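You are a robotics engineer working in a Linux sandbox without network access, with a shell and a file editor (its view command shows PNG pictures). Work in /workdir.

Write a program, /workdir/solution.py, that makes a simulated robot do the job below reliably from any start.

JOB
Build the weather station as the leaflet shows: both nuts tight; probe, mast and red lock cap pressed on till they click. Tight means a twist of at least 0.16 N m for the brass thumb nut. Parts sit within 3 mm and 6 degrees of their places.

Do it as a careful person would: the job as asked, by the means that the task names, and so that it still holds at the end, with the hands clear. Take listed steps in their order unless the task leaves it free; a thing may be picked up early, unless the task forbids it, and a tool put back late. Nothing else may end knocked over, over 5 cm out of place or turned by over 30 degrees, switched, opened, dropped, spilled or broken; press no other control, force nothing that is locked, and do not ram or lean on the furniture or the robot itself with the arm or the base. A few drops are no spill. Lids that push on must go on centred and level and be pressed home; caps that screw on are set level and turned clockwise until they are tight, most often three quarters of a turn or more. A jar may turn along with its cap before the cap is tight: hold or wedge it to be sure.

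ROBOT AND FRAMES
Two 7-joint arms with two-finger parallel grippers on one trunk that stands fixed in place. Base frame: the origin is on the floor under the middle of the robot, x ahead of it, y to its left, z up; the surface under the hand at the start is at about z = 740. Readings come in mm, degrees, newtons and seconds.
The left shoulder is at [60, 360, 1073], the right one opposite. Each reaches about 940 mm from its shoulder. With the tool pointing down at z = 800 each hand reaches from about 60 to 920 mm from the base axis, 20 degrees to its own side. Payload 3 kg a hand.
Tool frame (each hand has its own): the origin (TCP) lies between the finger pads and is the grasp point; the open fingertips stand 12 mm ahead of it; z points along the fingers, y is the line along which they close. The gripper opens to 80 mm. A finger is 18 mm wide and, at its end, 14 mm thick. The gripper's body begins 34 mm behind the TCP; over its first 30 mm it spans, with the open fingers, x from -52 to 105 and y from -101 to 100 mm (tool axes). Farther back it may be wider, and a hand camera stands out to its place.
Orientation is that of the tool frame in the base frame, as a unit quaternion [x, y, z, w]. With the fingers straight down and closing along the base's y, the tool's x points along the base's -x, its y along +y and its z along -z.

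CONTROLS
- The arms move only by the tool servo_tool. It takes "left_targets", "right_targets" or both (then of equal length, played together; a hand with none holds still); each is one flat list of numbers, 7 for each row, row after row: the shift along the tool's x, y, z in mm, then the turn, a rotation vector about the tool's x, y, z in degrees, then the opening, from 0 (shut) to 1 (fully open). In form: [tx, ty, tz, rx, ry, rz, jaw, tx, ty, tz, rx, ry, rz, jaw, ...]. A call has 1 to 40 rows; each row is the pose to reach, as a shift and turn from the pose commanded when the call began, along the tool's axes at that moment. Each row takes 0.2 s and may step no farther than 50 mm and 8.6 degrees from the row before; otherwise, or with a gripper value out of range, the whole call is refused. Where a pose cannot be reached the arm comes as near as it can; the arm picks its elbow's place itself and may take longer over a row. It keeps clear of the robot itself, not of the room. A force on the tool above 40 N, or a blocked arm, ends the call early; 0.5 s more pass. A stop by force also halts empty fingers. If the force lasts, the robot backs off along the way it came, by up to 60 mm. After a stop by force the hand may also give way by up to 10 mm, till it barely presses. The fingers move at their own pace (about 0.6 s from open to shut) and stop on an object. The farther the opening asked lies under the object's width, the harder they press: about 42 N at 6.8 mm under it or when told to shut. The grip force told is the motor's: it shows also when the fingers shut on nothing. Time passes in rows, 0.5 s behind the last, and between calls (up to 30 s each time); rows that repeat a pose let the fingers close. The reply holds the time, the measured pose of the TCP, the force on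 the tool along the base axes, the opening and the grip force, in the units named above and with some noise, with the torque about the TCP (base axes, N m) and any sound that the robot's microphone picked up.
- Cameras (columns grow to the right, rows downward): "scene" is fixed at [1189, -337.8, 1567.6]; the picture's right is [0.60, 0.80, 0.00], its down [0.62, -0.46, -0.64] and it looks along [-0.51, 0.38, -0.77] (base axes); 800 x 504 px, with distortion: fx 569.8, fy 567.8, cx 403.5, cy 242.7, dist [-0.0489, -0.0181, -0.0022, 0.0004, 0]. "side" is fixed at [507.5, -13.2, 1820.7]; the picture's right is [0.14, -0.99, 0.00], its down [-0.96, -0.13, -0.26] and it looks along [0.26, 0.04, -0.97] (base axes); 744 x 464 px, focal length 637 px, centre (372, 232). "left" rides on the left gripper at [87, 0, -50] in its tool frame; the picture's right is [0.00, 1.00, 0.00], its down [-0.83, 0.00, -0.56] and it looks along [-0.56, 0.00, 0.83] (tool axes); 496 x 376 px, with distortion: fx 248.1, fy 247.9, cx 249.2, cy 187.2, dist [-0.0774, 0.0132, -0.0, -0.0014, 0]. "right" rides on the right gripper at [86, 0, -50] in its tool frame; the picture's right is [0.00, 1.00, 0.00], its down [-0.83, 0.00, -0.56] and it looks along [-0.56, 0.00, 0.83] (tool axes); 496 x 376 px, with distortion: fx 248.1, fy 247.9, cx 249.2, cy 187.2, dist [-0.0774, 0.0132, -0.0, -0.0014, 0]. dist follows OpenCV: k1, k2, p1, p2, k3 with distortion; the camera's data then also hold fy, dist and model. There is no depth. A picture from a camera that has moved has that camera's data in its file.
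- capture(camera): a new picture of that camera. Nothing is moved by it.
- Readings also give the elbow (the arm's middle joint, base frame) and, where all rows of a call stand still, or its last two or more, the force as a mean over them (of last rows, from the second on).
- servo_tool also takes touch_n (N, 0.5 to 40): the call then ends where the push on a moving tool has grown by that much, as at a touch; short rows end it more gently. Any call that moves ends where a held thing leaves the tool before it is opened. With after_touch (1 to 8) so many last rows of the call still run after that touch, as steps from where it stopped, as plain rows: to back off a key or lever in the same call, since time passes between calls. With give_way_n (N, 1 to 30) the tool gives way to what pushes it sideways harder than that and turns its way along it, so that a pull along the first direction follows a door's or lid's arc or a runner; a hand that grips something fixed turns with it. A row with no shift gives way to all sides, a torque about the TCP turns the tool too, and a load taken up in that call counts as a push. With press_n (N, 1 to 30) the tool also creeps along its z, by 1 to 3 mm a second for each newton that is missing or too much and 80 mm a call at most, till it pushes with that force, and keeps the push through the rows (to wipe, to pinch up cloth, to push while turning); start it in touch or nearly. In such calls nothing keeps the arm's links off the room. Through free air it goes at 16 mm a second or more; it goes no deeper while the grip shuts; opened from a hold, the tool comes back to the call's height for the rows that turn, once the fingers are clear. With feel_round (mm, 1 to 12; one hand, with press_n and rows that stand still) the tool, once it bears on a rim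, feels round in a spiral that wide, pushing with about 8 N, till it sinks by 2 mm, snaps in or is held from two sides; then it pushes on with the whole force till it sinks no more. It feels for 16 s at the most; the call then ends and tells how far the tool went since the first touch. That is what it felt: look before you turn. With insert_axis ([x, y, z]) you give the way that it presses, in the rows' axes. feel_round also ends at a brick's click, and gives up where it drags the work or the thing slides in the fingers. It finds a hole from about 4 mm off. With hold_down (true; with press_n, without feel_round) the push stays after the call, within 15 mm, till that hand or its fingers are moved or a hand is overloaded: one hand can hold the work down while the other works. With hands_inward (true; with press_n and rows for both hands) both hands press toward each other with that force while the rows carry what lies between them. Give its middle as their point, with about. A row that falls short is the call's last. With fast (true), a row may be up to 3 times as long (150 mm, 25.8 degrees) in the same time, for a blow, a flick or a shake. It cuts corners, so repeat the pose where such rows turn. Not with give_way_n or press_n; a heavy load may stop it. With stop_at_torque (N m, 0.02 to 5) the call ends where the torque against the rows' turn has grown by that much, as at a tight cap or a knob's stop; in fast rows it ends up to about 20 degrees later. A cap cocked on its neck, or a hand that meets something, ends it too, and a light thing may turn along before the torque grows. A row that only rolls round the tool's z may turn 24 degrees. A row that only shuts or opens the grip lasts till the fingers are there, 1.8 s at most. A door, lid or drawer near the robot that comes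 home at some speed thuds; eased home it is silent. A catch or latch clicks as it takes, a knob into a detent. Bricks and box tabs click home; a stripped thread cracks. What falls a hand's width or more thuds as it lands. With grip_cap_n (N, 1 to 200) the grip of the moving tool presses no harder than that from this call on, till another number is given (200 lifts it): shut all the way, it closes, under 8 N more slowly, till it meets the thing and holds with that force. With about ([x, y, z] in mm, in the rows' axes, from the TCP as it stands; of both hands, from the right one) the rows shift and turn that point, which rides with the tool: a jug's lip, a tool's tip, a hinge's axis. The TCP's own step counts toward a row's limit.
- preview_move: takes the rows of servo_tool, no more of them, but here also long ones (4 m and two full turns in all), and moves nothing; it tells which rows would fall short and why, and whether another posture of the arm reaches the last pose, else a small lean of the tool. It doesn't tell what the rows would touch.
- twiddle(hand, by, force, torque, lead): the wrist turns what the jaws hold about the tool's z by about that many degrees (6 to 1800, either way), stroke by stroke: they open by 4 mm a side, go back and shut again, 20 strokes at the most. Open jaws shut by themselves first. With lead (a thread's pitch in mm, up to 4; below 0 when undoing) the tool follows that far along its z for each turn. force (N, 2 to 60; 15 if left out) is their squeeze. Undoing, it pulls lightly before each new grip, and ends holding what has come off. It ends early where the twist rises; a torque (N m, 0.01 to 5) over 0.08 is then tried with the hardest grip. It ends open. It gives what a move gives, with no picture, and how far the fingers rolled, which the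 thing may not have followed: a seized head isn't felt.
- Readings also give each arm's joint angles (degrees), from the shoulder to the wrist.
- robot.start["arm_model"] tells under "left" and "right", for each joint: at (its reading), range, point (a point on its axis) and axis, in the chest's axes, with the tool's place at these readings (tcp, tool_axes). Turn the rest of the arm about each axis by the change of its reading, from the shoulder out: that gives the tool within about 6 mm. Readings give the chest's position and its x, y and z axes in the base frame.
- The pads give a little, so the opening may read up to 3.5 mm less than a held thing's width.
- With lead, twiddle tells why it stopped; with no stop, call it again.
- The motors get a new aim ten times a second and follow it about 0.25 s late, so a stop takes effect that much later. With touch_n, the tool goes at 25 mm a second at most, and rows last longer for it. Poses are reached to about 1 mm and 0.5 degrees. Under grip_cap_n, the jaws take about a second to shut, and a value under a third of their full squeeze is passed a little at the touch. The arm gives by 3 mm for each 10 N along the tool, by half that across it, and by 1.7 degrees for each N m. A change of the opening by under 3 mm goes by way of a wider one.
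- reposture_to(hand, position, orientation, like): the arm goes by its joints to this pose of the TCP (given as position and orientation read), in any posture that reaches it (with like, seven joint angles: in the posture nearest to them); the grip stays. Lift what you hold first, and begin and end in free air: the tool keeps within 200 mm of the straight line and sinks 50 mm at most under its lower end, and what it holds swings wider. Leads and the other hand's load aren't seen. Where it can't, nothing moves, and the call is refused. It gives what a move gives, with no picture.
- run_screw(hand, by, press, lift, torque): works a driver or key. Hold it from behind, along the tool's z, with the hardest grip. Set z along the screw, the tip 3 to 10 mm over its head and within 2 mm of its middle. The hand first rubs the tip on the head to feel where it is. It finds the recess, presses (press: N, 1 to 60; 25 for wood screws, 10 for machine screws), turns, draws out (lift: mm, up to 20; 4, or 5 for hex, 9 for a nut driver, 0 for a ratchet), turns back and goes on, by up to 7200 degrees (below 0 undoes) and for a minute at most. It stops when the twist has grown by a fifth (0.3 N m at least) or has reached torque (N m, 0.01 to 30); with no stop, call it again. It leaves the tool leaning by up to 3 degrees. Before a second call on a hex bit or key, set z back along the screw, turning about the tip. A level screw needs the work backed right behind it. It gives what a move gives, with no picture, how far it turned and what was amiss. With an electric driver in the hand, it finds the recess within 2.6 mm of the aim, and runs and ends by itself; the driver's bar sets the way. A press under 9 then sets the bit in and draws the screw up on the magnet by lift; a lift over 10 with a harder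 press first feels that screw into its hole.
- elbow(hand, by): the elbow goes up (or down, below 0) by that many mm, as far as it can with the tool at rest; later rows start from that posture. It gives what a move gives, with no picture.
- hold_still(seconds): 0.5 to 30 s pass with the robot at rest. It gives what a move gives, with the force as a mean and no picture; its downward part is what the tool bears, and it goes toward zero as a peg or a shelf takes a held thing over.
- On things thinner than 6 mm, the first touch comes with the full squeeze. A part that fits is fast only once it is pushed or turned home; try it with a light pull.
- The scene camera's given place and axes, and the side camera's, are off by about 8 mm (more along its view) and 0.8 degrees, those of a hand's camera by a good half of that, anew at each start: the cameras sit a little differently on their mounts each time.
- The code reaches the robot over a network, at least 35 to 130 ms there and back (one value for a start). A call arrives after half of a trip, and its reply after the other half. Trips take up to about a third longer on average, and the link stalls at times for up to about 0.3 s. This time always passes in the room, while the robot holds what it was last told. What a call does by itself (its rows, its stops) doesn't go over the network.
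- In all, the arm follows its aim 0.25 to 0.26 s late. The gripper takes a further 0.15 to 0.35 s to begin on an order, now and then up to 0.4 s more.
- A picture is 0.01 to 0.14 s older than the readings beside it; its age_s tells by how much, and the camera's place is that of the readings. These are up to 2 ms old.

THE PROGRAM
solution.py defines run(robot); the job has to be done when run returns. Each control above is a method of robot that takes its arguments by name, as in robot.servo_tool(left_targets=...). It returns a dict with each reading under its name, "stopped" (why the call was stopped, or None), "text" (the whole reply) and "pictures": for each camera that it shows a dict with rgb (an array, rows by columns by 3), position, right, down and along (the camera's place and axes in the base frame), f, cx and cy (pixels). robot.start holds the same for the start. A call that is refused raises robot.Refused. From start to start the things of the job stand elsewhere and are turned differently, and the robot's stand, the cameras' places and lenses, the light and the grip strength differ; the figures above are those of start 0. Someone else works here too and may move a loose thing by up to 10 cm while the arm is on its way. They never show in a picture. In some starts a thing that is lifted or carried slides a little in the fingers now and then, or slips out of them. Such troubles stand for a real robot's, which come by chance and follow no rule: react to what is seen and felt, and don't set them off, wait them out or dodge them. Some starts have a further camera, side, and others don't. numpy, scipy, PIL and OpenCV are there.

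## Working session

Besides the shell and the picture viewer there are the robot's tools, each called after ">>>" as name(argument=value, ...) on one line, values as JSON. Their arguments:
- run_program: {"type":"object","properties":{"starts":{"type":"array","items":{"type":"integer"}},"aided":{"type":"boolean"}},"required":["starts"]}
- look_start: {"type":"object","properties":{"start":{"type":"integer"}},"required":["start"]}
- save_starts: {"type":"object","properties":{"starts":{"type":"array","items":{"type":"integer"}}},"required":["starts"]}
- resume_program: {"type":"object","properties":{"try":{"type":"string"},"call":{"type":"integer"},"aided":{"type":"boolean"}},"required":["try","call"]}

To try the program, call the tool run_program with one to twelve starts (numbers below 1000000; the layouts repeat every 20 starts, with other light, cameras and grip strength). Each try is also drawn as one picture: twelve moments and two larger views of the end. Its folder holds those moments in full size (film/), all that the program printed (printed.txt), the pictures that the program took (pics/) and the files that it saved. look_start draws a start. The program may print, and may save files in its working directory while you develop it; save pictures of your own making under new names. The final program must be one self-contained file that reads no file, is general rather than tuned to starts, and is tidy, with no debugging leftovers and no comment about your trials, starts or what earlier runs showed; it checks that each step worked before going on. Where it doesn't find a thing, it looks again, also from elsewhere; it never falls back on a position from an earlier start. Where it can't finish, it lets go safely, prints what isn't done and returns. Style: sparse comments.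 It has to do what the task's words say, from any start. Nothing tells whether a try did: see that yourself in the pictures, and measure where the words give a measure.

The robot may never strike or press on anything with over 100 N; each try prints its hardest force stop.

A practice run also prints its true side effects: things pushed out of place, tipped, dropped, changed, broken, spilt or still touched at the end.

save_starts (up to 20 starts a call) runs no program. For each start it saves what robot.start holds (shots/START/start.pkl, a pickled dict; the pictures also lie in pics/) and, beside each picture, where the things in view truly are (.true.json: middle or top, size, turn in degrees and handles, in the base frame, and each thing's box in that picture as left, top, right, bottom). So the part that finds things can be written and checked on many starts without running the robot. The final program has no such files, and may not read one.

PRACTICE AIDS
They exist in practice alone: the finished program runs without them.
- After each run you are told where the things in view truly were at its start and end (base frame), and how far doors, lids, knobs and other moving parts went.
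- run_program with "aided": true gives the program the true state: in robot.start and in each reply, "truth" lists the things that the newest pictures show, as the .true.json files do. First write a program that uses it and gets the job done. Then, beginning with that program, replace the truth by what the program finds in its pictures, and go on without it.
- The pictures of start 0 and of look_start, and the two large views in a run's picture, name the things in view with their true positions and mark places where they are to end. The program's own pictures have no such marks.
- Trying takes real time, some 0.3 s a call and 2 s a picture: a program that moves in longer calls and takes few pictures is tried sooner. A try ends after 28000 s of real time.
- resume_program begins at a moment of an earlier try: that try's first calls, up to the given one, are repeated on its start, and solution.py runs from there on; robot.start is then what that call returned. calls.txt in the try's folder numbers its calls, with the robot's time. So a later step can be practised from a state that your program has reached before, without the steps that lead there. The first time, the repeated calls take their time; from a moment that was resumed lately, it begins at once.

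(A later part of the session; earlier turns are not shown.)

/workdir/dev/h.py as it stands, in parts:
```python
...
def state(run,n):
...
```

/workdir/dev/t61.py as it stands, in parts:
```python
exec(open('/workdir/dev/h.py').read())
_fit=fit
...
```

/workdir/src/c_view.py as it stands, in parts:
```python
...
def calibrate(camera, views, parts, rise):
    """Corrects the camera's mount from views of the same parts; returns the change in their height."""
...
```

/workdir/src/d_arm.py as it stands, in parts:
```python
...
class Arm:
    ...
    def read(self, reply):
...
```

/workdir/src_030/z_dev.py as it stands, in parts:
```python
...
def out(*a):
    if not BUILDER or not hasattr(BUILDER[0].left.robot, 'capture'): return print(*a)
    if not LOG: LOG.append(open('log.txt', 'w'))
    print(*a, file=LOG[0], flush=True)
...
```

```bash
cd /workdir; cat src/g_build.py
```

```text
# ---------------------------------------------------------------- the job

LOUVRE_PITCH = 17.0
STACK_BASE = 30.0
THREAD = 6.0        # how far a nut runs down, at 1 mm a turn
PATIENCE = 1200.0   # seconds spent on one part before giving up


def is_seated(part, seat):
    offset = inv(seat) @ part.pose
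    return (norm(offset[:3, 3]) < 2.8 and tilt_of(offset) < 7
            and (part.kind not in PERIOD or abs(wrap(yaw_of(offset), PERIOD[part.kind])) < 7))


class Builder(Bench):
    def close_on(self, grasp, part):
        arm = grasp.arm
        arm.grip(0)
        if not -grasp.slack < arm.opening - grasp.width < 2:
            raise Trouble(f'the {part.kind} is not between the fingers')
        hold, planned = inv(arm.pose) @ part.pose, inv(grasp.pose)
        hold[:3, :3], hold[1, 3] = planned[:3, :3], planned[1, 3]
        arm.load, arm.hold, arm.width = part, hold, arm.opening
        say('hold', hold[:3, 3], 'planned', planned[:3, 3])  # DEV

    def pick(self, grasp, part):
        arm = grasp.arm
        out = way_out(part.pose @ grasp.pose)
        self.make_way_for(arm)
        self.travel(arm, nudged(part.pose @ grasp.pose, 45 * out), min(grasp.width + grasp.spare, 80))
        if not self.track([arm.look()], [part], 9):
            raise Trouble(f'the {part.kind} is not where it was')
        goal = part.pose @ grasp.pose
        if not arm.approach(goal, touch_n=8) and arm.pose[2, 3] > goal[2, 3] + 2:
            raise Trouble(f'the fingers met something above the {part.kind}')
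        arm.trim(goal, 1.0)
        self.close_on(grasp, part)
        if not arm.shift(30 * UP, step=10) or norm(arm.force) > 10:
            raise Trouble(f'the {part.kind} did not come up')

    def put_down(self, arm, pose):
        self.make_way_for(arm)
        self.travel(arm, nudged(pose, 25 * UP) @ inv(arm.hold))
        self.check_hold(arm, arm.look())
        arm.settle(nudged(pose, 15 * UP) @ inv(arm.hold))
        arm.approach(nudged(pose, -UP) @ inv(arm.hold), step=5, touch_n=3)
        if arm.load.kind in HOLDERS and arm.load.position[2] > pose[2, 3] + 4:
            arm.feel_in(8)
        arm.let_go()
        arm.shift(45 * UP)

    def resting_place(self, arm, home):
        """Where the load came from, if the hand still fits there, else a free spot."""
        part, room = arm.load, self.room([arm.load])
        grasp = Grasp(arm, inv(arm.hold), arm.width, OPEN_SLIGHTLY + 1)
        poses = [part.pose, tool_pose(part.position, yaw_of(self.board)) @ arm.hold]
        if home is not None:
            if can_work(arm, home @ grasp.pose, 0.5) and room.allows(arm, home @ grasp.pose, arm.width + 3, 0, -0.5):
                return home
            poses.insert(0, home)
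        for pose in poses:
            for spot in free_spots(Part(part.kind, pose), grasp, room, range(0, 360, 45)):
                return spot
        raise Stuck(f'there is no room to put the {part.kind} down')

    def free_hands(self, home=None):
        for arm in self.arms:
            if arm.load:
                arm.grip(0)
                self.put_down(arm, self.resting_place(arm, home))
            elif arm.jaw == 0:
                arm.let_go()

    def check_hold(self, arm, view):
        """Measures how the load sits in the fingers: as gripped, slid down, or swung about the pads; False if unseen."""
        part, pads = arm.load, view.tool @ frame((0, 0, PAD), (90, 0, 0))
        closing = pads[:3, 2]
        sight, down = unit(across(part.middle - view.eye, closing)), unit(across(-UP, closing))
        swing = np.r_[np.radians(np.cross(closing, part.position - pads[:3, 3])), closing]
        slides, swings = np.arange(0, 10, 0.5), np.arange(-60, 61)
        lopsided = abs(np.cross(part.middle - pads[:3, 3], closing)[2]) > 10
        trials = []
        for doubt, way, shifts, turns in ((0, np.cross(closing, sight), np.arange(-1.5, 2, 0.5), (0,)),
                                          (0.03, down, (-0.4, 0, 0.4), swings) if lopsided else (0.04, down, slides, (0,)),
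                                          (0.14, down, slides, range(-24, 25, 2))):
            part.pose = view.tool @ arm.hold
            hunt([view], [part], box(shifts, (-0.5, 0, 0.5), (0,)) @ [way, closing, UP], yaws=turns, pivot=pads)
            body = Body([part], [*np.c_[[sight * 0.3, way, closing * 0.4], np.zeros((3, 3))], swing * (len(turns) > 1)])
            fit([view], [body])
            score = likeness([view], [part], by_colour=False) or 0
            trials.append((score - doubt, nudged(part.pose, -0.3 * body.travel[0] * sight)))   # range is not measured
        score, pose = max(trials, key=lambda trial: trial[0])
        say('check_hold', [round(t[0], 2) for t in trials], (inv(view.tool) @ pose - arm.hold)[:3, 3], turn_of(inv(view.tool) @ pose @ inv(arm.hold)))  # DEV
        if score > 0.2:
            arm.hold = inv(view.tool) @ pose
        part.pose = view.tool @ arm.hold
        return score > 0.2

    def offer(self, plan, part):
        """Brings the part to the meeting; returns the plan, made anew if the part has swung in the fingers."""
        giver, room = plan.take.arm, self.room([part])
        for _ in range(3):
            self.travel(giver, plan.meeting @ plan.take.pose)
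            self.check_hold(giver, giver.look())
            if apart(inv(giver.hold), plan.take.pose) < 12:
                return plan
            plan = Planner(self.arms, part, [plan.place], room, room).handover(3, plan.take._replace(pose=inv(giver.hold)))
            if not plan:
                break
        raise Trouble(f'the {part.kind} has shifted in the fingers')

    def pass_on(self, plan, part):
        giver, taker = plan.take.arm, plan.put.arm
        stand_off = part.pose @ plan.put.pose @ at(z=-STAND_OFF)
        self.travel(taker, stand_off, plan.put.width + OPEN_WIDE)
        view, fingers = taker.look(), hand_parts(giver.pose, giver.opening)[1:]
        hunt([view], [part], lattice(4) @ view.pose[:3, :3].T, fingers)
        fit([view], [Body([part], FREE * [1, 1, 1, 1.5, 1.5, 1.5])], fingers)
        say('passing', likeness([view], [part], fingers), (inv(giver.pose @ giver.hold) @ part.pose)[:3, 3], turn_of(inv(giver.pose @ giver.hold) @ part.pose))  # DEV
        goal = part.pose @ plan.put.pose
        try:
            if not taker.approach(goal, touch_n=6):
                raise Trouble('the hands did not meet as planned')
            taker.trim(goal, 1.0)
            self.close_on(plan.put, part)
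        except Trouble:
            taker.grip(plan.put.width + OPEN_WIDE)
            taker.move(stand_off)
            raise
        giver.load = None
        giver.grip(plan.take.width + OPEN_WIDE)
        giver.move(giver.aim @ at(z=-STAND_OFF), step=20)
        self.make_way_for(taker)

    def lower(self, arm, seat):
        """Lets the load down on the seat, feeling for the way in where it catches; True once it is home."""
        part = arm.load
        clicking = part.kind in CLICKING

        def height():
            say('height', round(part.position[2] - seat[2, 3], 1), 'off', part.position[:2] - seat[:2, 3], arm.clicked)  # DEV
            return part.position[2] - seat[2, 3]

        arm.clicked = False
        near, touch = 3.2 if clicking else 1.5, 4
        for _ in range(8):
            before = height()
            arm.shift((-0.8 - before) * UP, step=5 if touch == 4 else 2.5, touch_n=touch)
            caught, touch = height(), 7
            if caught > near and caught > before - 1.2 and not arm.clicked:
                arm.feel_in(20 if clicking else 8)
                in_vain, touch = not arm.stopped and height() > max(4, caught - 3), 4
                arm.slacken()
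                if in_vain:
                    break
            if height() < near or arm.clicked:
                break
        if clicking and -5 < height() < 3.5:
            for force in (20, 28):
                if not arm.clicked:
                    arm.push(force)
            if not arm.clicked:
                arm.clicked = not arm.shift(6 * UP, step=2, touch_n=3)      # unheard, but it holds against a pull
        home = arm.clicked and height() < 6 if clicking else height() < near
        arm.slacken()
        return home

    def insert(self, plan, seat, entry):
        """Brings the load over seat() and fits it; entry is the height at which the two first meet."""
        arm, part = plan.put.arm, plan.put.arm.load

        def over(height):
            return nudged(levelled(seat()), height * UP)

        for attempt, nearer in enumerate((0, 1.5, -1.5, 0)):      # the range from the camera is known least well
            self.travel(arm, arm.drawn_in(over(entry + 22) @ inv(arm.hold)))
            view = arm.look()
            if not self.check_hold(arm, view) and attempt:
                break
            if not self.track_station([view], steady=not attempt):
                self.find_station(arm)
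                continue
            first, last = (over(height) @ inv(arm.hold) for height in (entry + 3, plan.release))
            if not (arm.reaches(first) and self.room([part]).allows(arm, last, arm.opening, -1, -1)):
                break
            arm.settle(nudged(first, nearer * unit(across(view.eye - part.position, UP))))
            if self.lower(arm, over(plan.release)):
                dragged = across(part.position - seat()[:3, 3], UP)
                for other in self.built if norm(dragged) > 4 else ():
                    other.pose = nudged(other.pose, dragged)
                return
            if not arm.shift((over(entry + 15)[2, 3] - part.position[2]) * UP, step=5, touch_n=8):
                arm.let_go()        # jammed; pulling harder would take the station apart
                arm.shift(45 * UP)
                break
            if attempt == 1:
                self.find_station(arm)
        raise Trouble(f'the {part.kind} does not go on')

    def square_rotor(self, arm):
        """Turns the rotor, by the cup just fitted, back in line with the foot."""
        rotor = [part for part in self.built if part.kind in ROTOR]
        axis, error = at(*rotor[0].position), wrap(yaw_of(arm.load.pose) - yaw_of(self.built[0].pose), 120)
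        turns = [axis @ at(yaw=-error * s) @ inv(axis) for s in np.linspace(0, 1, int(abs(error) / 4) + 2)[1:]]
        room = self.room([arm.load, *rotor])
        if abs(error) > 3 and all(arm.reaches(turn @ arm.aim) and room.allows(arm, turn @ arm.aim, 20, 3) for turn in turns):
            arm.follow([turn @ arm.aim for turn in turns + turns[-1:]])
            for part in rotor:
                part.pose = turns[-1] @ part.pose

    def confirm(self, arm, part, seat):
        """Whether a picture shows the part, just let go, sitting on seat()."""
        rise = [nudged(arm.aim, height * UP) for height in (8, 18, 28, 28, 50)]
        arm.follow(rise[:-1] + [arm.drawn_in(rise[-1])] * 3)
        views = [arm.look()]
        for _ in range(2):
            part.pose = seat()
            self.track_station(views, added=[part])
            things = self.things([part])
            fit(views, [Body([part], np.diag([1, 1, 0.7, 1, 1, 2 * (part.kind in PERIOD)]))], things)
            score = likeness(views, [part], things) or 0
            say('placed', part.kind, round(score, 2), (inv(seat()) @ part.pose)[:3, 3], round(tilt_of(part.pose), 1), round(yaw_of(inv(seat()) @ part.pose), 1))  # DEV
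            if score > 0.65 * SURE[part.kind] and is_seated(part, seat()):
                return True
            if len(views) == 1:
                views = self.views_of(part.middle, 150, arm)
        return False

    def way_to(self, place):
        return across(place - self.built[0].position, UP)

    def carry_station(self, place):
        foot, shift = self.built[0], self.way_to(place)
        if norm(shift) < 3:
            return
        grasp = station_grasp(self.arms, self.built, self.room(self.built), shift)
        if not grasp:
            raise Trouble('there is no way to grip the station')
        arm = grasp.arm
        say('carry', shift, arm.side, grasp.pose[:3, 3], round(180 - tilt_of(grasp.pose)))  # DEV
        self.make_way_for(arm)
        self.travel(arm, foot.pose @ grasp.pose @ at(z=-55), grasp.width + grasp.spare)
        if not self.track_station([arm.look()]):
            raise Trouble('the station is not where it was')
        if not arm.approach(foot.pose @ grasp.pose, touch_n=8):
            arm.move(arm.aim @ at(z=-40), step=20)
            raise Trouble('the fingers met something above the station')
        arm.grip(0)
        start, height = arm.pose[:3, 3], arm.aim[2, 3]
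        if abs(arm.opening - grasp.width) < 3 and arm.shift(10 * UP, step=4, pause=3):
            arm.shift(shift, step=5, touch_n=8)
        arm.move(at_height(arm.aim, height), step=3, pause=2)
        arm.grip(grasp.width + grasp.spare)
        for part in self.built:
            part.pose = nudged(part.pose, across(arm.pose[:3, 3] - start, UP))
        arm.move(arm.aim @ at(z=-55), step=20, pause=3)
        if not self.track([arm.look()], self.built, 10):
            self.find_station(arm)
        if norm(self.way_to(place)) > 12:
            raise Trouble('the station did not come all the way')

    def make_room(self, part):
        """Carries the station away from a part that it keeps the hands from; False if that would not help."""
        foot, room = self.built[0], self.room(self.built)
        if clearance(self.board, part) > 8:     # it lies on the station, and would ride along
            return False
        shifts = []
        for heading in range(0, 360, 30):
            ways = [length * at(yaw=heading)[:3, 0] for length in range(20, 170, 10)]
            shifts += list(itertools.takewhile(lambda way: can_slide(foot, room, way), ways))[-1:]
        for shift in sorted(shifts, key=lambda way: -norm((foot.position + way - part.middle)[:2]))[:7]:
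            after = self.room([part, *self.built], shifted(self.built, shift))
            if (next(Planner(self.arms, part, [], after, after).any_grasps(), None)
                    and station_grasp(self.arms, self.built, room, shift)):
                self.berth = foot.position if self.berth is None else self.berth
                self.carry_station(foot.position + shift)
                return True
        return False

    def return_station(self):
        if self.berth is not None and can_slide(self.built[0], self.room(self.built), self.way_to(self.berth)):
            self.carry_station(self.berth)
            self.berth = None

    def choose(self, kind, seats, whim, balked):
        """The nearest part of the kind that there is a plan for, to fit it or to move it out of its corner.

        Where the fingers were balked, moving a fallen part comes first.
        """
        parts = sorted((part for part in self.loose if part.kind == kind),
                       key=lambda part: (tilt_of(part.pose) > 20, norm((part.position - seats[0][:3, 3])[:2])))
        station, keep_free = self.built, []
        if self.berth is not None:
            way_back = self.way_to(self.berth)
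            station = shifted(self.built, way_back)
            keep_free = station + shifted(self.built[:1], way_back / 2)
            seats = [nudged(seat, way_back) for seat in seats]
        for part in parts:
            say('\n=== plan', kind, part.position, round(tilt_of(part.pose)))  # DEV
            planner = Planner(self.arms, part, seats, self.room(), self.room([part]), whim)
            aside = functools.partial(planner.aside, self.room([part], keep_free), self.room([part, *self.built], station))
            if keep_free:
                plan = aside()
            elif balked and clearance(self.board, part) < 3 and (kind not in HOLDERS or tilt_of(part.pose) > 20):
                plan = aside() or planner.plan()
            else:
                plan = planner.plan() or aside()
            if plan:
                return part, plan
        return parts[0], None

    def mount(self, kind, base, places, entry):
        """Fits a part of the kind on one of the places of base, picking up after any mishap; returns the part."""
        def seats():
            return [base.pose @ place for place in places]

        def seat():
            return base.pose @ chosen

        part = home = None
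        cornered, misses, began = 0, 0, self.clock
        self.left.clicked = self.right.clicked = False
        for failures in itertools.takewhile(lambda _: self.clock < began + PATIENCE, range(12)):
            try:
                if part:
                    self.free_hands(home)
                    doubtful = cornered == 1 or failures % 4 == 3 and not cornered
                    self.retrieve(part, home, SURE[kind] + 0.13 if doubtful else 0.27, seats, entry)
                    fast = kind not in CLICKING or self.left.clicked or self.right.clicked
                    if fast and any(is_seated(part, pose) for pose in seats()):
                        break
                part, plan = self.choose(kind, [levelled(pose) for pose in seats()], failures, misses % 3 == 2)
                home = part.pose
                if not plan:
                    cornered += 1       # the first time, it may be a mistaken sighting
                    if cornered > 1 and not self.make_room(part):
                        raise Stuck(f'there is no way to grip the {kind}')
                    continue
                misses += 1
                self.pick(plan.take, part)
                misses = 0
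                if not plan.put:
                    home = plan.place
                    self.put_down(plan.take.arm, home)
                    self.return_station()
                    continue
                if plan.meeting is not None:
                    plan = self.offer(plan, part)
                    self.pass_on(plan, part)
                arm, chosen = plan.put.arm, levelled(inv(base.pose) @ plan.place)
                self.insert(plan, seat, entry)
                if kind == 'cup':
                    self.square_rotor(arm)
                roomy = self.room([part]).allows_lifting(arm, arm.pose, arm.opening + OPEN_WIDE, -5, 3)
                arm.let_go(OPEN_WIDE if roomy else OPEN_SLIGHTLY + 1)
                if self.confirm(arm, part, seat):
                    break
                if kind in CLICKING:        # the click vouches for it where the pictures do not
                    part.pose = seat()
                    break
            except Trouble as trouble:
                print('Trying again:', trouble)
                say('TROUBLE', trouble)  # DEV
        else:
            raise Stuck(f'the {kind} could not be fitted')
        if kind != 'cup':
            part.pose = levelled(part.pose)
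        self.loose.remove(part)
        self.built.append(part)
        return part

    def tighten(self, nut):
        """Runs the nut down with a light grip, then turns it with a hard one until it resists well over 0.16 N m."""
        arm = self.left
        down = self.last('roof').position[2] + 12

        def stroke_start():
            pose = tool_pose(nut.position + (GRIPS['nut'][0].pose[2, 3] + PAD) * UP)
            return pose @ at(yaw=-120 - arm.twist(pose))

        self.make_way_for(arm)
        self.travel(arm, nudged(stroke_start(), 45 * UP), 30)
        if not self.track_station([arm.look()]):
            raise Trouble('the station is not where it was')
        running, torque, stops = True, 0.25, 0
        for stroke in range(30):
            if not arm.approach(stroke_start(), **({} if stroke else {'touch_n': 6})):
                raise Trouble('the fingers did not get round the nut')
            arm.grip(19 if running else 0)
            if not 18 < arm.opening < 24:
                raise Trouble('the nut is not between the fingers')
            if running:
                running = arm.roll(238, stop_at_torque=0.1, give_way_n=1.5)
            elif not arm.roll(50, 2, stop_at_torque=torque):
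                stops += 'torque' in arm.stopped
            else:       # the fingers slid before they reached the torque, or the nut is not down yet
                torque, running = max(torque - 0.03, 0.175), abs(arm.moment[2]) < 0.06
            turned = arm.twist(arm.pose) + 120
            say('stroke', stroke, turned, running, torque, stops)  # DEV
            shift = (arm.pose[:3, 3] - nut.position) * [0.4, 0.4, 0]
            for part in self.built:
                part.pose = nudged(part.pose, shift)
            nut.pose = at_height(nut.pose, max(nut.position[2] - turned / 360, down))
            arm.grip(30)
            if stops == 2:
                break
            arm.roll(-120 - arm.twist(arm.aim))
        else:
            raise Stuck('a nut does not come tight')
        rod = at(min(RODS, key=lambda x: norm(moved(self.built[0].pose, np.array([x, 0, 0])) - nut.position)))
        if not self.confirm(arm, nut, lambda: at_height(self.built[0].pose @ rod, down)):
            raise Trouble('a nut is not down on the roof')

    def handy_place(self):
        """A place for the foot, nearer to the robot, where a hand pointing straight down reaches both rods."""
        foot, room = self.built[0], self.room(self.built)
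        far_rod, distance = foot.pose @ tool_pose((SPAN, 0, ROD_TOP), 90), 0
        while (self.left.stretch(at(-distance) @ far_rod) > (660 if distance < 30 else 700 if distance < 42 else 712)
               and can_slide(foot, room, np.array([-distance - 2, 0, 0]))):
            distance += 2
        return foot.position - (distance, 0, 0)

    def persist(self, step, *arguments):
        for tries_left in (2, 1, 0):
            try:
                return step(*arguments)
            except Trouble as trouble:
                if not tries_left:
                    raise
                print('Trying again:', trouble)
                say('TROUBLE', trouble)  # DEV
                self.free_hands()
                if self.built:
                    self.find_station(self.left)

    def build(self):
        """Does the job, and yields the name of each step once it is done."""
        self.persist(self.survey)
        self.persist(self.carry_station, self.handy_place())
        foot = self.built[0]
        self.mount('probe', foot, [at(z=28)], 12)
        yield 'probe'
        for i, kind in enumerate(['plate'] * 5 + ['roof']):
            height = STACK_BASE + i * LOUVRE_PITCH
            self.mount(kind, foot, [at(z=height)], ROD_TOP - height)
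            yield kind
        for x in RODS:
            self.persist(self.tighten, self.mount('nut', foot, [at(x, 0, height + 12 + THREAD)], 6))
            yield 'nut'
        mast = self.mount('mast', self.last('roof'), [at(z=12)], 10)
        yield 'mast'
        self.mount('bearing', mast, [at(z=41.5)], 28.5)
        yield 'bearing'
        hub = self.mount('hub', mast, [at(z=48.5, yaw=yaw_of(foot.pose) - yaw_of(mast.pose))], 21.5)
        yield 'hub'
        sockets = [at(yaw=angle) @ at(SOCKET_RADIUS, 0, 12) for angle in THIRDS]
        while sockets:
            sockets.sort(key=lambda socket: (hub.pose @ socket)[:2, 3] @ (0.3, -1))     # the right hand's side last
            cup = self.mount('cup', hub, sockets, 10)
            sockets = [socket for socket in sockets if apart(hub.pose @ socket, cup.pose) > 60]
            yield 'cup'
        self.mount('cap', hub, [at(z=12.5)], 9)
        yield 'cap'

    def stand_clear(self):
        for step in [self.free_hands] * 2 + [functools.partial(self.travel, arm, arm.rest) for arm in self.arms]:
            try:
                step()
            except (Trouble, Stuck) as trouble:
                print('While standing clear:', trouble)


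def run(robot):
    builder = Builder(robot)
    to_do = collections.Counter(COUNT) - collections.Counter(['foot'])
    try:
        for kind in builder.build():
            to_do[kind] -= 1
            say('DONE', kind)  # DEV
    except (Trouble, Stuck) as trouble:
        print('Stopped:', trouble)
    builder.stand_clear()
    left = ', '.join(f'{count} x {kind}' for kind, count in to_do.items() if count)
    print(f'Not done: {left}' if left else 'The weather station is built.')
```

```bash
cd /workdir; ls runs | tail -30 | tr '\n' ' '; grep -n "calibrated\|TROUBLE\|gather\|refined" runs/030_start66/log.txt | head -70 | cut -c1-260; cat dev/h.py; grep -n "^def fit" -A62 src/c_view.py
```

```text
027_start11 027_start6 027_start7 027_start9 028_start51 028_start52 028_start53 028_start54 028_start55 028_start56 028_start57 028_start58 028_start59 028_start60 029_start51 029_start54 029_start58 029_start60 030_start61 030_start62 030_start63 030_start64 030_start65 030_start66 030_start67 030_start68 030_start69 030_start70 030_start71 030_start72 4:gather roof []
5:gather plate [((0.6), ([770. , 232.9, 745. ])), ((0.55), ([864.1, 233.3, 745. ])), ((0.4), ([674.3, 234.3, 745. ]))]
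6:gather foot [((0.37), ([796.3,  51.3, 745. ]))]
7:gather hub []
8:gather cup [((0.21), ([850.4, -79.3, 763. ]))]
9:gather cap []
10:gather bearing [((0.31), ([767.9, -78.8, 751. ]))]
11:gather probe [((0.55), ([851.8, -80.5, 759. ]))]
12:gather mast []
13:gather nut [((0.64), ([672.2,  88. , 745. ])), ((0.51), ([670.8,  15.5, 745. ]))]
16:gather roof [((0.49), ([865.9, 397.2, 745. ]))]
17:gather plate [((0.58), ([771.2, 396.5, 745. ])), ((0.43), ([672.7, 226.9, 745. ])), ((0.38), ([674.7, 397. , 745. ]))]
18:gather hub []
19:gather cup []
20:gather cap []
21:gather mast []
28:TROUBLE the camera could not be calibrated
31:gather roof []
32:gather plate [((0.67), ([674.4, 230.6, 745. ])), ((0.6), ([768.5, 230. , 745. ])), ((0.5), ([860.8, 229.8, 745. ])), ((0.18), ([718.4,  51.9, 745. ]))]
33:gather foot [((0.4), ([794.1,  50.8, 745. ]))]
34:gather hub []
35:gather cup [((0.16), ([867.1, -94.3, 763. ]))]
36:gather cap []
37:gather bearing [((0.28), ([768.5, -78.1, 751. ]))]
38:gather probe []
39:gather mast [((0.24), ([855.8, -81.6, 757. ]))]
40:gather nut [((0.66), ([672.4,  87. , 745. ])), ((0.5), ([671.2,  15.6, 745. ])), ((0.32), ([848.4, -76.8, 745. ]))]
43:gather roof [((0.65), ([861.1, 394.4, 745. ]))]
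44:gather plate [((0.62), ([676.4, 395.2, 745. ])), ((0.6), ([769.8, 395.2, 745. ]))]
45:gather hub []
46:gather cup []
47:gather cap []
48:gather probe []
49:gather mast []
56:calibrated left [ 0.65 -4.11  4.85  0.29 -0.43 -0.26 -0.41 -0.56 -0.2 ] 748.13
57:  refined [('plate', (0.75)), ('plate', (0.65)), ('plate', (0.68)), ('foot', (0.54)), ('bearing', (0.24)), ('nut', (0.51)), ('nut', (0.45)), ('roof', (0.74)), ('plate', (0.73)), ('plate', (0.63))]
61:gather roof []
62:gather plate [((0.18), ([ 892. , -129.9,  748.1]))]
63:gather foot [((0.43), ([789. ,  46.9, 748.1]))]
64:gather hub [((0.53), ([ 759.5, -147. ,  748.1]))]
65:gather cup [((0.24), ([ 843.2, -246. ,  766.1]))]
66:gather cap [((0.56), ([672.1, -97.5, 748.1]))]
67:gather bearing [((0.29), ([768.2, -73.9, 754.1]))]
68:gather probe [((0.43), ([844.1, -74.4, 762.1]))]
69:gather mast [((0.4), ([ 844.4, -138.2,  760.1])), ((0.21), ([907.9,  62.4, 760.1]))]
70:gather nut [((0.61), ([672.8,  80.9, 748.1])), ((0.52), ([672.5,  13.7, 748.1])), ((0.26), ([ 676. , -242.5,  748.1])), ((0.19), ([ 759.7, -243.5,  748.1]))]
73:gather roof []
74:gather plate [((0.19), ([ 633.9, -302. ,  748.1]))]
75:gather cup [((0.37), ([ 758. , -249.1,  766.1])), ((0.35), ([ 839.3, -250.1,  766.1])), ((0.25), ([ 672.4, -246.3,  766.1]))]
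82:calibrated right [  1.53  -2.58 -11.5   -0.03  -0.16   0.47  -0.89   0.67   0.67] 748.13
83:  refined [('foot', (0.6)), ('hub', (0.6)), ('cap', (0.69)), ('bearing', (0.4)), ('probe', (0.51)), ('mast', (0.38)), ('nut', (0.5)), ('nut', (0.43)), ('cup', (0.33)), ('cup', (0.39))]
84:gather cup [((0.4), ([ 667.9, -246.7,  766.1]))]
import os; os.environ["OMP_NUM_THREADS"]=os.environ["OPENBLAS_NUM_THREADS"]="1"
import sys,json,glob,pickle,os,time
import numpy as np,cv2
np.set_printoptions(precision=2,suppress=True,linewidth=200)
for _f in sorted(glob.glob('/workdir/src/*.py')): exec(compile(open(_f).read(),_f,'exec'))
def loadpic(f):
    d=json.load(open(f[:-4]+'.json')); d['rgb']=cv2.imread(f)[...,::-1].copy(); return d
def start(i): return pickle.load(open(f'/workdir/shots/{i%20}/start.pkl','rb'))
def truth(i):
    out=[]
    for f in sorted(glob.glob(f'/workdir/shots/{i%20}/pics/*.true.json')):
        for t in json.load(open(f))['things']:
            if not any(t['name']==o['name'] and t['centre']==o['centre'] for o in out): out.append(t)
    return out
KIND={'station foot':('foot',69.5),'louvre plate':('plate',8),'shield roof':('roof',6),'rotor bearing':('bearing',3),'rotor hub':('hub',6),'wind cup':('cup',6),'humidity probe':('probe',16),'brass thumb nut':('nut',6),'rotor mast':('mast',30),'lock cap':('cap',12)}
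def true_parts(i):
    out=[]
    for t in truth(i):
        if t['name'] not in KIND: continue
        k,h=KIND[t['name']]; T=at(*t['centre'],t['yaw'])@at(0,0,-h)
        if k=='foot': T[2,3]=749
        if k=='cup': T=T@at(-29,-3,0)@frame(turn=(0,2,0))
        out.append(Part(k,T))
    return out
def cams(i):
    s=start(i); out={}
    for h in ('left','right'):
        T=frame(s[h+'_position']); T[:3,:3]=Rotation.from_quat(s[h+'_orientation']).as_matrix()
        out[h]=Camera(inv(T)@camera_pose(s['pictures'][h]))
    return out
def views(run,cam,opening=80):
    out={}
    for f in sorted(glob.glob(f'/workdir/runs/{run}/pics/*.png')):
        n=os.path.basename(f)[:-4]; h=n.split('_')[1]
        if h in cam:
            p=loadpic(f); v=View(p,cam[h],camera_pose(p)@inv(cam[h].mount),opening); v.raw=p['rgb']; v.hand=h; v.name=n; out[n]=v
    return out
def draw(v,parts,things=(),sc=4,pad=12,full=False,gamma=0.6,extra=None):
    P=[v.outline(p,things)[0] for p in parts]+([extra] if extra is not None else [])
    uv=v.project(np.vstack(P))
    if full or len(uv)==0: lo,hi=np.zeros(2,int),v.size
    else: lo=np.maximum(uv.min(0)-pad,0).astype(int); hi=np.minimum(uv.max(0)+pad,v.size).astype(int)
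    im=cv2.resize(v.raw[lo[1]:hi[1],lo[0]:hi[0],::-1],None,fx=sc,fy=sc,interpolation=cv2.INTER_CUBIC)
    im=(255*(im/255.)**gamma).astype(np.uint8)
    for p in (uv-lo+.5)*sc-.5: cv2.circle(im,tuple(np.round(p*16).astype(int).tolist()),int(10+2*sc),(0,255,0),-1,cv2.LINE_AA,4)
    return im
def sheet(ims,out='/tmp/a.png',W=1600):
    x=y=h=0; pos=[]
    for i in ims:
        if x+i.shape[1]>W: x=0;y+=h+2;h=0
        pos.append((x,y)); x+=i.shape[1]+2; h=max(h,i.shape[0])
    o=np.zeros((y+h,max(p[0]+i.shape[1] for p,i in zip(pos,ims)),3),np.uint8)
    for (x,y),i in zip(pos,ims): o[y:y+i.shape[0],x:x+i.shape[1]]=i
    cv2.imwrite(out,o)
def cal0():
    X=pickle.load(open('/workdir/dev/X.pkl','rb')); c=cams(0)
    for h in c: c[h].correct(np.array([X[h+str(i)] for i in range(6)]+[0.5,0.5,0]))
    return c
KIT=[('foot',0,0)]+[('plate',-175,y) for y in (-120,-30,60)]+[('plate',-340,y) for y in (-120,-30)]+[('roof',-340,60),('nut',-35,-120),('nut',35,-120),('probe',125,55),('mast',190,55),('bearing',125,-25),('hub',200,-30),('cap',150,-120)]+[('cup',300,y) for y in (-115,-30,55)]
def kit_parts(i):
    T=[p for p in true_parts(i) if p.kind!='cup']; F=[p for p in T if p.kind=='foot'][0].pose
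    A=np.array([min(([x,y,0] for k,x,y in KIT if k==p.kind),key=lambda q:norm(moved(F,np.array(q,float))[:2]-p.position[:2])) for p in T],float); B=np.array([p.position for p in T])
    x=least_squares(lambda x:(moved(at(x[0],x[1],0,x[2]),A)-B)[:,:2].ravel(),[*F[:2,3],yaw_of(F)]).x
    return [Part(k,at(x[0],x[1],749,x[2])@at(a,b,HOLDER_HEIGHT.get(k,0))@frame(turn=(0,2*(k=='cup'),0))) for k,a,b in KIT]
def state(run,n):
    s=pickle.load(open(f'/workdir/runs/{run}/state{n:03d}.pkl','rb'))
    fs=[f for f in sorted(glob.glob(f'/workdir/runs/{run}/pics/*.png'),key=lambda f:int(os.path.basename(f).split('_')[0])) if int(os.path.basename(f).split('_')[0])>0 and 'scene' not in f and 'side' not in f]
    p=loadpic(fs[n-1]); c=Camera(s['mount']); c.correct(s['fix']); c.grey=s['grey']
    v=View(p,c,s['given']@inv(s['mount']),s['opening']); v.raw=p['rgb']; v.file=fs[n-1]
    s['built']=[Part(*x) for x in s['built']]; s['loose']=[Part(*x) for x in s['loose']]; s['holders']=[Part('holder',T,HOLDERS[k]) for k,T in s['holders']]
    s['held']=[Part(s['load'][0],v.tool@s['load'][1])] if s['load'] else []
    return v,s
171:def fit(views, bodies, things=(), reaches=(3, 2, 1.5, 1.5), camera=None, rise=0.0):
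172-    """Moves the bodies until their outlines lie on the pictures' edges; returns the share that do.
173-
174-    With a camera, its correction is fitted as well, and the bodies' common height within about rise.
175-    """
176-    ends = np.cumsum([0] + [len(body.freedoms) for body in bodies])
177-    share = 0.0
178-    for reach in reaches:
179-        rows, misses, weights = [], [], []
180-        for view, (i, body) in itertools.product(views, enumerate(bodies)):
181-            for part in body.parts:
182-                points, normals, lengths = view.outline(part, things)
183-                if len(points) < 4:
184-                    continue
185-                pixels = view.project(points)
186-                miss, contrast = view.find_edges(pixels, normals, reach)
187-                pull = np.stack([((view.project(points + 0.05 * axis) - pixels) * normals).sum(1) * 20
188-                                 for axis in np.eye(3)], 1)
189-                swing = np.radians(np.cross(points - body.parts[0].position, pull))
190-                row = np.zeros((len(points), ends[-1] + (10 if camera else 0)))
191-                row[:, ends[i]:ends[i + 1]] = np.c_[pull, swing] @ body.freedoms.T
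192-                if camera:
193-                    axes = view.pose[:3, :3]
194-                    zoom = ((pixels - view.centre) / view.focal * normals).sum(1)
195-                    row[:, -10:-1] = FIX_SPREAD * np.c_[
196-                        -pull @ axes, -np.radians(np.cross(points - view.eye, pull)) @ axes, normals, zoom]
197-                    row[:, -1] = pull[:, 2] * rise
198-                rows.append(row)
199-                misses.append(np.where(contrast > 0.04, miss, 99))
200-                weights.append(np.c_[lengths, np.minimum(lengths, 3) * np.minimum(contrast / 0.2, 1)])
201-        if not rows:
202-            return 0.0
203-        rows, misses, (lengths, weights) = np.vstack(rows), np.concatenate(misses), np.vstack(weights).T
204-        prior = np.concatenate([body.travel for body in bodies]
205-                               + ([camera.fix / FIX_SPREAD, [0]] if camera else []))
206-        step = np.zeros(len(prior))
207-        for _ in range(6):
208-            trust = weights / (1 + ((misses - rows @ step) / (0.2 + reach / 4)) ** 2) ** 2
209-            step = np.linalg.solve(rows.T @ (rows * trust[:, None]) + np.eye(len(step)),
210-                                   rows.T @ (trust * misses) - prior)
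211-        for i, body in enumerate(bodies):
212-            body.step(step[ends[i]:ends[i + 1]])
213-        if camera:
214-            camera.correct(camera.fix + step[-10:-1] * FIX_SPREAD)
215-            for part in (part for body in bodies for part in body.parts):
216-                part.pose = nudged(part.pose, step[-1] * rise * UP)
217-        share = lengths @ (np.abs(misses - rows @ step) < 1.0) / lengths.sum()
218-    return share
219-
220-
221-def hunt(views, parts, shifts, things=(), yaws=(0,), pivot=None):
222-    """Shifts the parts, and turns them about the pivot's z, to where their outlines match best; returns the match."""
223-    pivot = at(*parts[0].position) if pivot is None else pivot
224-    start = [part.pose for part in parts]
225-    best, best_change = -1.0, np.eye(4)
226-    for yaw in yaws:
227-        change = pivot @ at(yaw=yaw) @ inv(pivot)
228-        for part, pose in zip(parts, start):
229-            part.pose = change @ pose
230-        match, length = np.zeros(len(shifts)), 0.0
231-        for view in views:
232-            points, normals, lengths = map(np.concatenate, zip(*[view.outline(p, [*parts, *things]) for p in parts]))
233-            if lengths.sum() > 25:
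```

```bash
cd /workdir/dev; cat > t62.py <<'E'
exec(open('/workdir/dev/h.py').read())
_fit=fit
S=[]
def fit(views,bodies,things=(),reaches=(3,2,1.5,1.5),camera=None,rise=0.):
    r=_fit(views,bodies,things,reaches,camera,rise)
    if camera: S.append(round(r,2))
    return r
run=sys.argv[1]; out=[run]
try:
    allv=[state(run,n) for n in range(1,11)]
    for side,rise in (('left',8),('right',0)):
        vs=[x for x in allv if side in x[0].file][:5]
        if len(vs)<5: out.append('few'); continue
        cam=vs[-1][0].camera; parts=vs[-1][1]['loose']
        if side=='left': nl=len(parts)
        else: parts=parts[nl:]
        V=[v for v,s in vs]; V=[V[1],V[0]]+V[2:]
        for v in V: v.camera=cam
        S.clear()
        try: calibrate(cam,V,parts,rise)
        except Trouble as e: out.append(str(e))
        out.append((side,len(parts),[float(x) for x in S]))
except Exception as e: out.append(repr(e)[:50])
print(*out)
E
nproc; ls ../runs | grep -E "^0(2[0-9]|30)_" | xargs -P $(nproc) -n1 python3 t62.py 2>&1 | sort; grep -n "def overlaps" -A14 ../src/*.py; grep -n "^def find(" -A40 ../src/c_view.py
```

```text
2
020_start0 FileNotFoundError(2, 'No such file or directory')
021_start0 IndexError('list index out of range')
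021_start1 IndexError('list index out of range')
021_start10 IndexError('list index out of range')
021_start11 IndexError('list index out of range')
021_start15 IndexError('list index out of range')
021_start19 IndexError('list index out of range')
021_start2 IndexError('list index out of range')
021_start5 IndexError('list index out of range')
022_start0 FileNotFoundError(2, 'No such file or directory')
023_start0 IndexError('list index out of range')
023_start10 IndexError('list index out of range')
023_start17 IndexError('list index out of range')
023_start18 IndexError('list index out of range')
023_start2 IndexError('list index out of range')
023_start22 IndexError('list index out of range')
023_start25 IndexError('list index out of range')
023_start30 IndexError('list index out of range')
024_start0 IndexError('list index out of range')
024_start11 IndexError('list index out of range')
024_start3 IndexError('list index out of range')
024_start4 IndexError('list index out of range')
024_start6 IndexError('list index out of range')
024_start7 IndexError('list index out of range')
024_start8 IndexError('list index out of range')
024_start9 IndexError('list index out of range')
025_start0 IndexError('list index out of range')
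025_start11 IndexError('list index out of range')
025_start3 IndexError('list index out of range')
025_start4 IndexError('list index out of range')
025_start6 IndexError('list index out of range')
025_start7 IndexError('list index out of range')
025_start8 IndexError('list index out of range')
025_start9 IndexError('list index out of range')
026_start42 IndexError('list index out of range')
026_start43 IndexError('list index out of range')
026_start44 IndexError('list index out of range')
026_start45 IndexError('list index out of range')
026_start48 IndexError('list index out of range')
026_start50 IndexError('list index out of range')
027_start0 IndexError('list index out of range')
027_start11 IndexError('list index out of range')
027_start6 IndexError('list index out of range')
027_start7 IndexError('list index out of range')
027_start9 IndexError('list index out of range')
028_start51 ('left', 9, [0.93]) ('right', 11, [0.83])
028_start52 ('left', 10, [0.94]) ('right', 10, [0.85])
028_start53 ('left', 10, [0.93]) ('right', 11, [0.82])
028_start54 ('left', 9, [0.93]) ('right', 9, [0.8])
028_start55 ('left', 10, [0.92]) ('right', 10, [0.85])
028_start56 ('left', 10, [0.85]) ('right', 11, [0.77, 0.8])
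028_start57 ('left', 10, [0.92]) ('right', 11, [0.77, 0.79])
028_start58 ('left', 7, [0.93]) ('right', 10, [0.86])
028_start59 ('left', 9, [0.91]) ('right', 10, [0.8])
028_start60 ('left', 10, [0.93]) ('right', 11, [0.82])
029_start51 ('left', 9, [0.93]) ('right', 11, [0.83])
029_start54 ('left', 9, [0.93]) ('right', 10, [0.79])
029_start58 ('left', 7, [0.93]) ('right', 10, [0.87])
029_start60 ('left', 10, [0.93]) ('right', 11, [0.83])
030_start61 ('left', 10, [0.86]) ('right', 7, [0.69, 0.68, 0.69, 0.68])
030_start62 ('left', 8, [0.92]) ('right', 11, [0.81])
030_start63 ('left', 9, [0.91]) ('right', 10, [0.8])
030_start64 ('left', 10, [0.94]) ('right', 11, [0.79])
030_start65 ('left', 9, [0.92]) ('right', 11, [0.81])
030_start66 ('left', 9, [0.48, 0.53, 0.52, 0.61]) few
030_start67 ('left', 10, [0.93]) ('right', 11, [0.84])
030_start68 ('left', 15, [0.84]) ('right', 11, [0.77, 0.77, 0.78, 0.78])
030_start69 ('left', 7, [0.86]) ('right', 11, [0.83])
030_start70 ('left', 11, [0.91]) ('right', 11, [0.68, 0.68, 0.68, 0.67])
030_start71 ('left', 7, [0.87]) ('right', 10, [0.78])
030_start72 ('left', 10, [0.91]) ('right', 11, [0.84])
../src/c_view.py:344:def overlaps(part, things):
../src/c_view.py-345-    body = part.shape.cloud[part.shape.cloud[:, 2] >= 0]        # pins and pegs go into things
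../src/c_view.py-346-    core = moved(part.pose, np.vstack([part.shape.middles[:1], body[::4]]))
../src/c_view.py-347-    return any(thing.shape.gap(moved(inv(thing.pose), core)) < -2.5 for thing in things)
../src/c_view.py-348-
../src/c_view.py-349-
../src/c_view.py-350-def find(views, kind, rest, middle, reach, things, count=1):
../src/c_view.py-351-    """Candidates (likeness, part) for count parts of that kind lying as rest does, best first."""
../src/c_view.py-352-    in_holder = kind in HOLDERS and kind != 'bearing' and tilt_of(rest) < 5
../src/c_view.py-353-    found = []
../src/c_view.py-354-    for view in views:
../src/c_view.py-355-        sure = [part for score, part in found if score > 0.35]
../src/c_view.py-356-        if len(sure) >= count:
../src/c_view.py-357-            break
../src/c_view.py-358-        for pose in spots(view, Part(kind, rest), middle, reach, [*things, *sure], count - len(sure) + 2):
350:def find(views, kind, rest, middle, reach, things, count=1):
351-    """Candidates (likeness, part) for count parts of that kind lying as rest does, best first."""
352-    in_holder = kind in HOLDERS and kind != 'bearing' and tilt_of(rest) < 5
353-    found = []
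354-    for view in views:
355-        sure = [part for score, part in found if score > 0.35]
356-        if len(sure) >= count:
357-            break
358-        for pose in spots(view, Part(kind, rest), middle, reach, [*things, *sure], count - len(sure) + 2):
359-            parts = [Part(kind, pose)]
360-            parts += [holder_of(parts[0])] if in_holder else []
361-            if kind == 'hub':
362-                hunt([view], parts, lattice(6), things, range(0, 120, 5))
363-            elif kind in PERIOD or tilt_of(rest) > 5:
364-                hunt([view], parts, lattice(9, 1.5), things, range(-9, 10, 3))
365-            else:
366-                hunt([view], parts, lattice(20 if in_holder else 3 if kind == 'bearing' else 8), things)
367-            if (likeness([view], parts, things) or 0) > 0.15:
368-                fit(views, [Body(parts, FLAT * 4)], things, (3, 1.5))
369-                score = likeness(views, parts, things) or 0.0
370-                rivals = [item for item in found if overlaps(parts[0], [item[1]])]
371-                if score > max([0.15] + [item[0] for item in rivals]) and not overlaps(parts[0], things):
372-                    found = [item for item in found if item not in rivals] + [(score, parts[0])]
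373-    return sorted(found, key=lambda item: -item[0])
374-
375-
376-def resting_poses(kind):
377-    """The ways in which a part lies on a level surface at height 0."""
378-    x, y, z = np.eye(3)
379-    downs = {'plate': (-z, z), 'roof': (-z, z), 'cup': (-y, y), 'hub': (-z,), 'probe': (x,), 'mast': (x, -z),
380-             'cap': (-z, x, z), 'nut': (-z, z, x, unit(x - z))}.get(kind, (-z, x))
381-    cloud = SHAPES[kind].cloud
382-    faces = ConvexHull(cloud).equations
383-    poses = []
384-    for down in downs:
385-        if kind in PERIOD:
386-            down = max(faces[faces[:, :3] @ down > 0.92], key=lambda face: face[:3] @ cloud.mean(0) + face[3])[:3]
387-        axis = np.cross(down, -UP) + 1e-6 * x
388-        pose = frame(turn=unit(axis) * np.degrees(np.arccos(np.clip(-down[2], -1, 1))))
389-        poses.append(nudged(pose, -moved(pose, cloud)[:, 2].min() * UP))
390-    return poses
```

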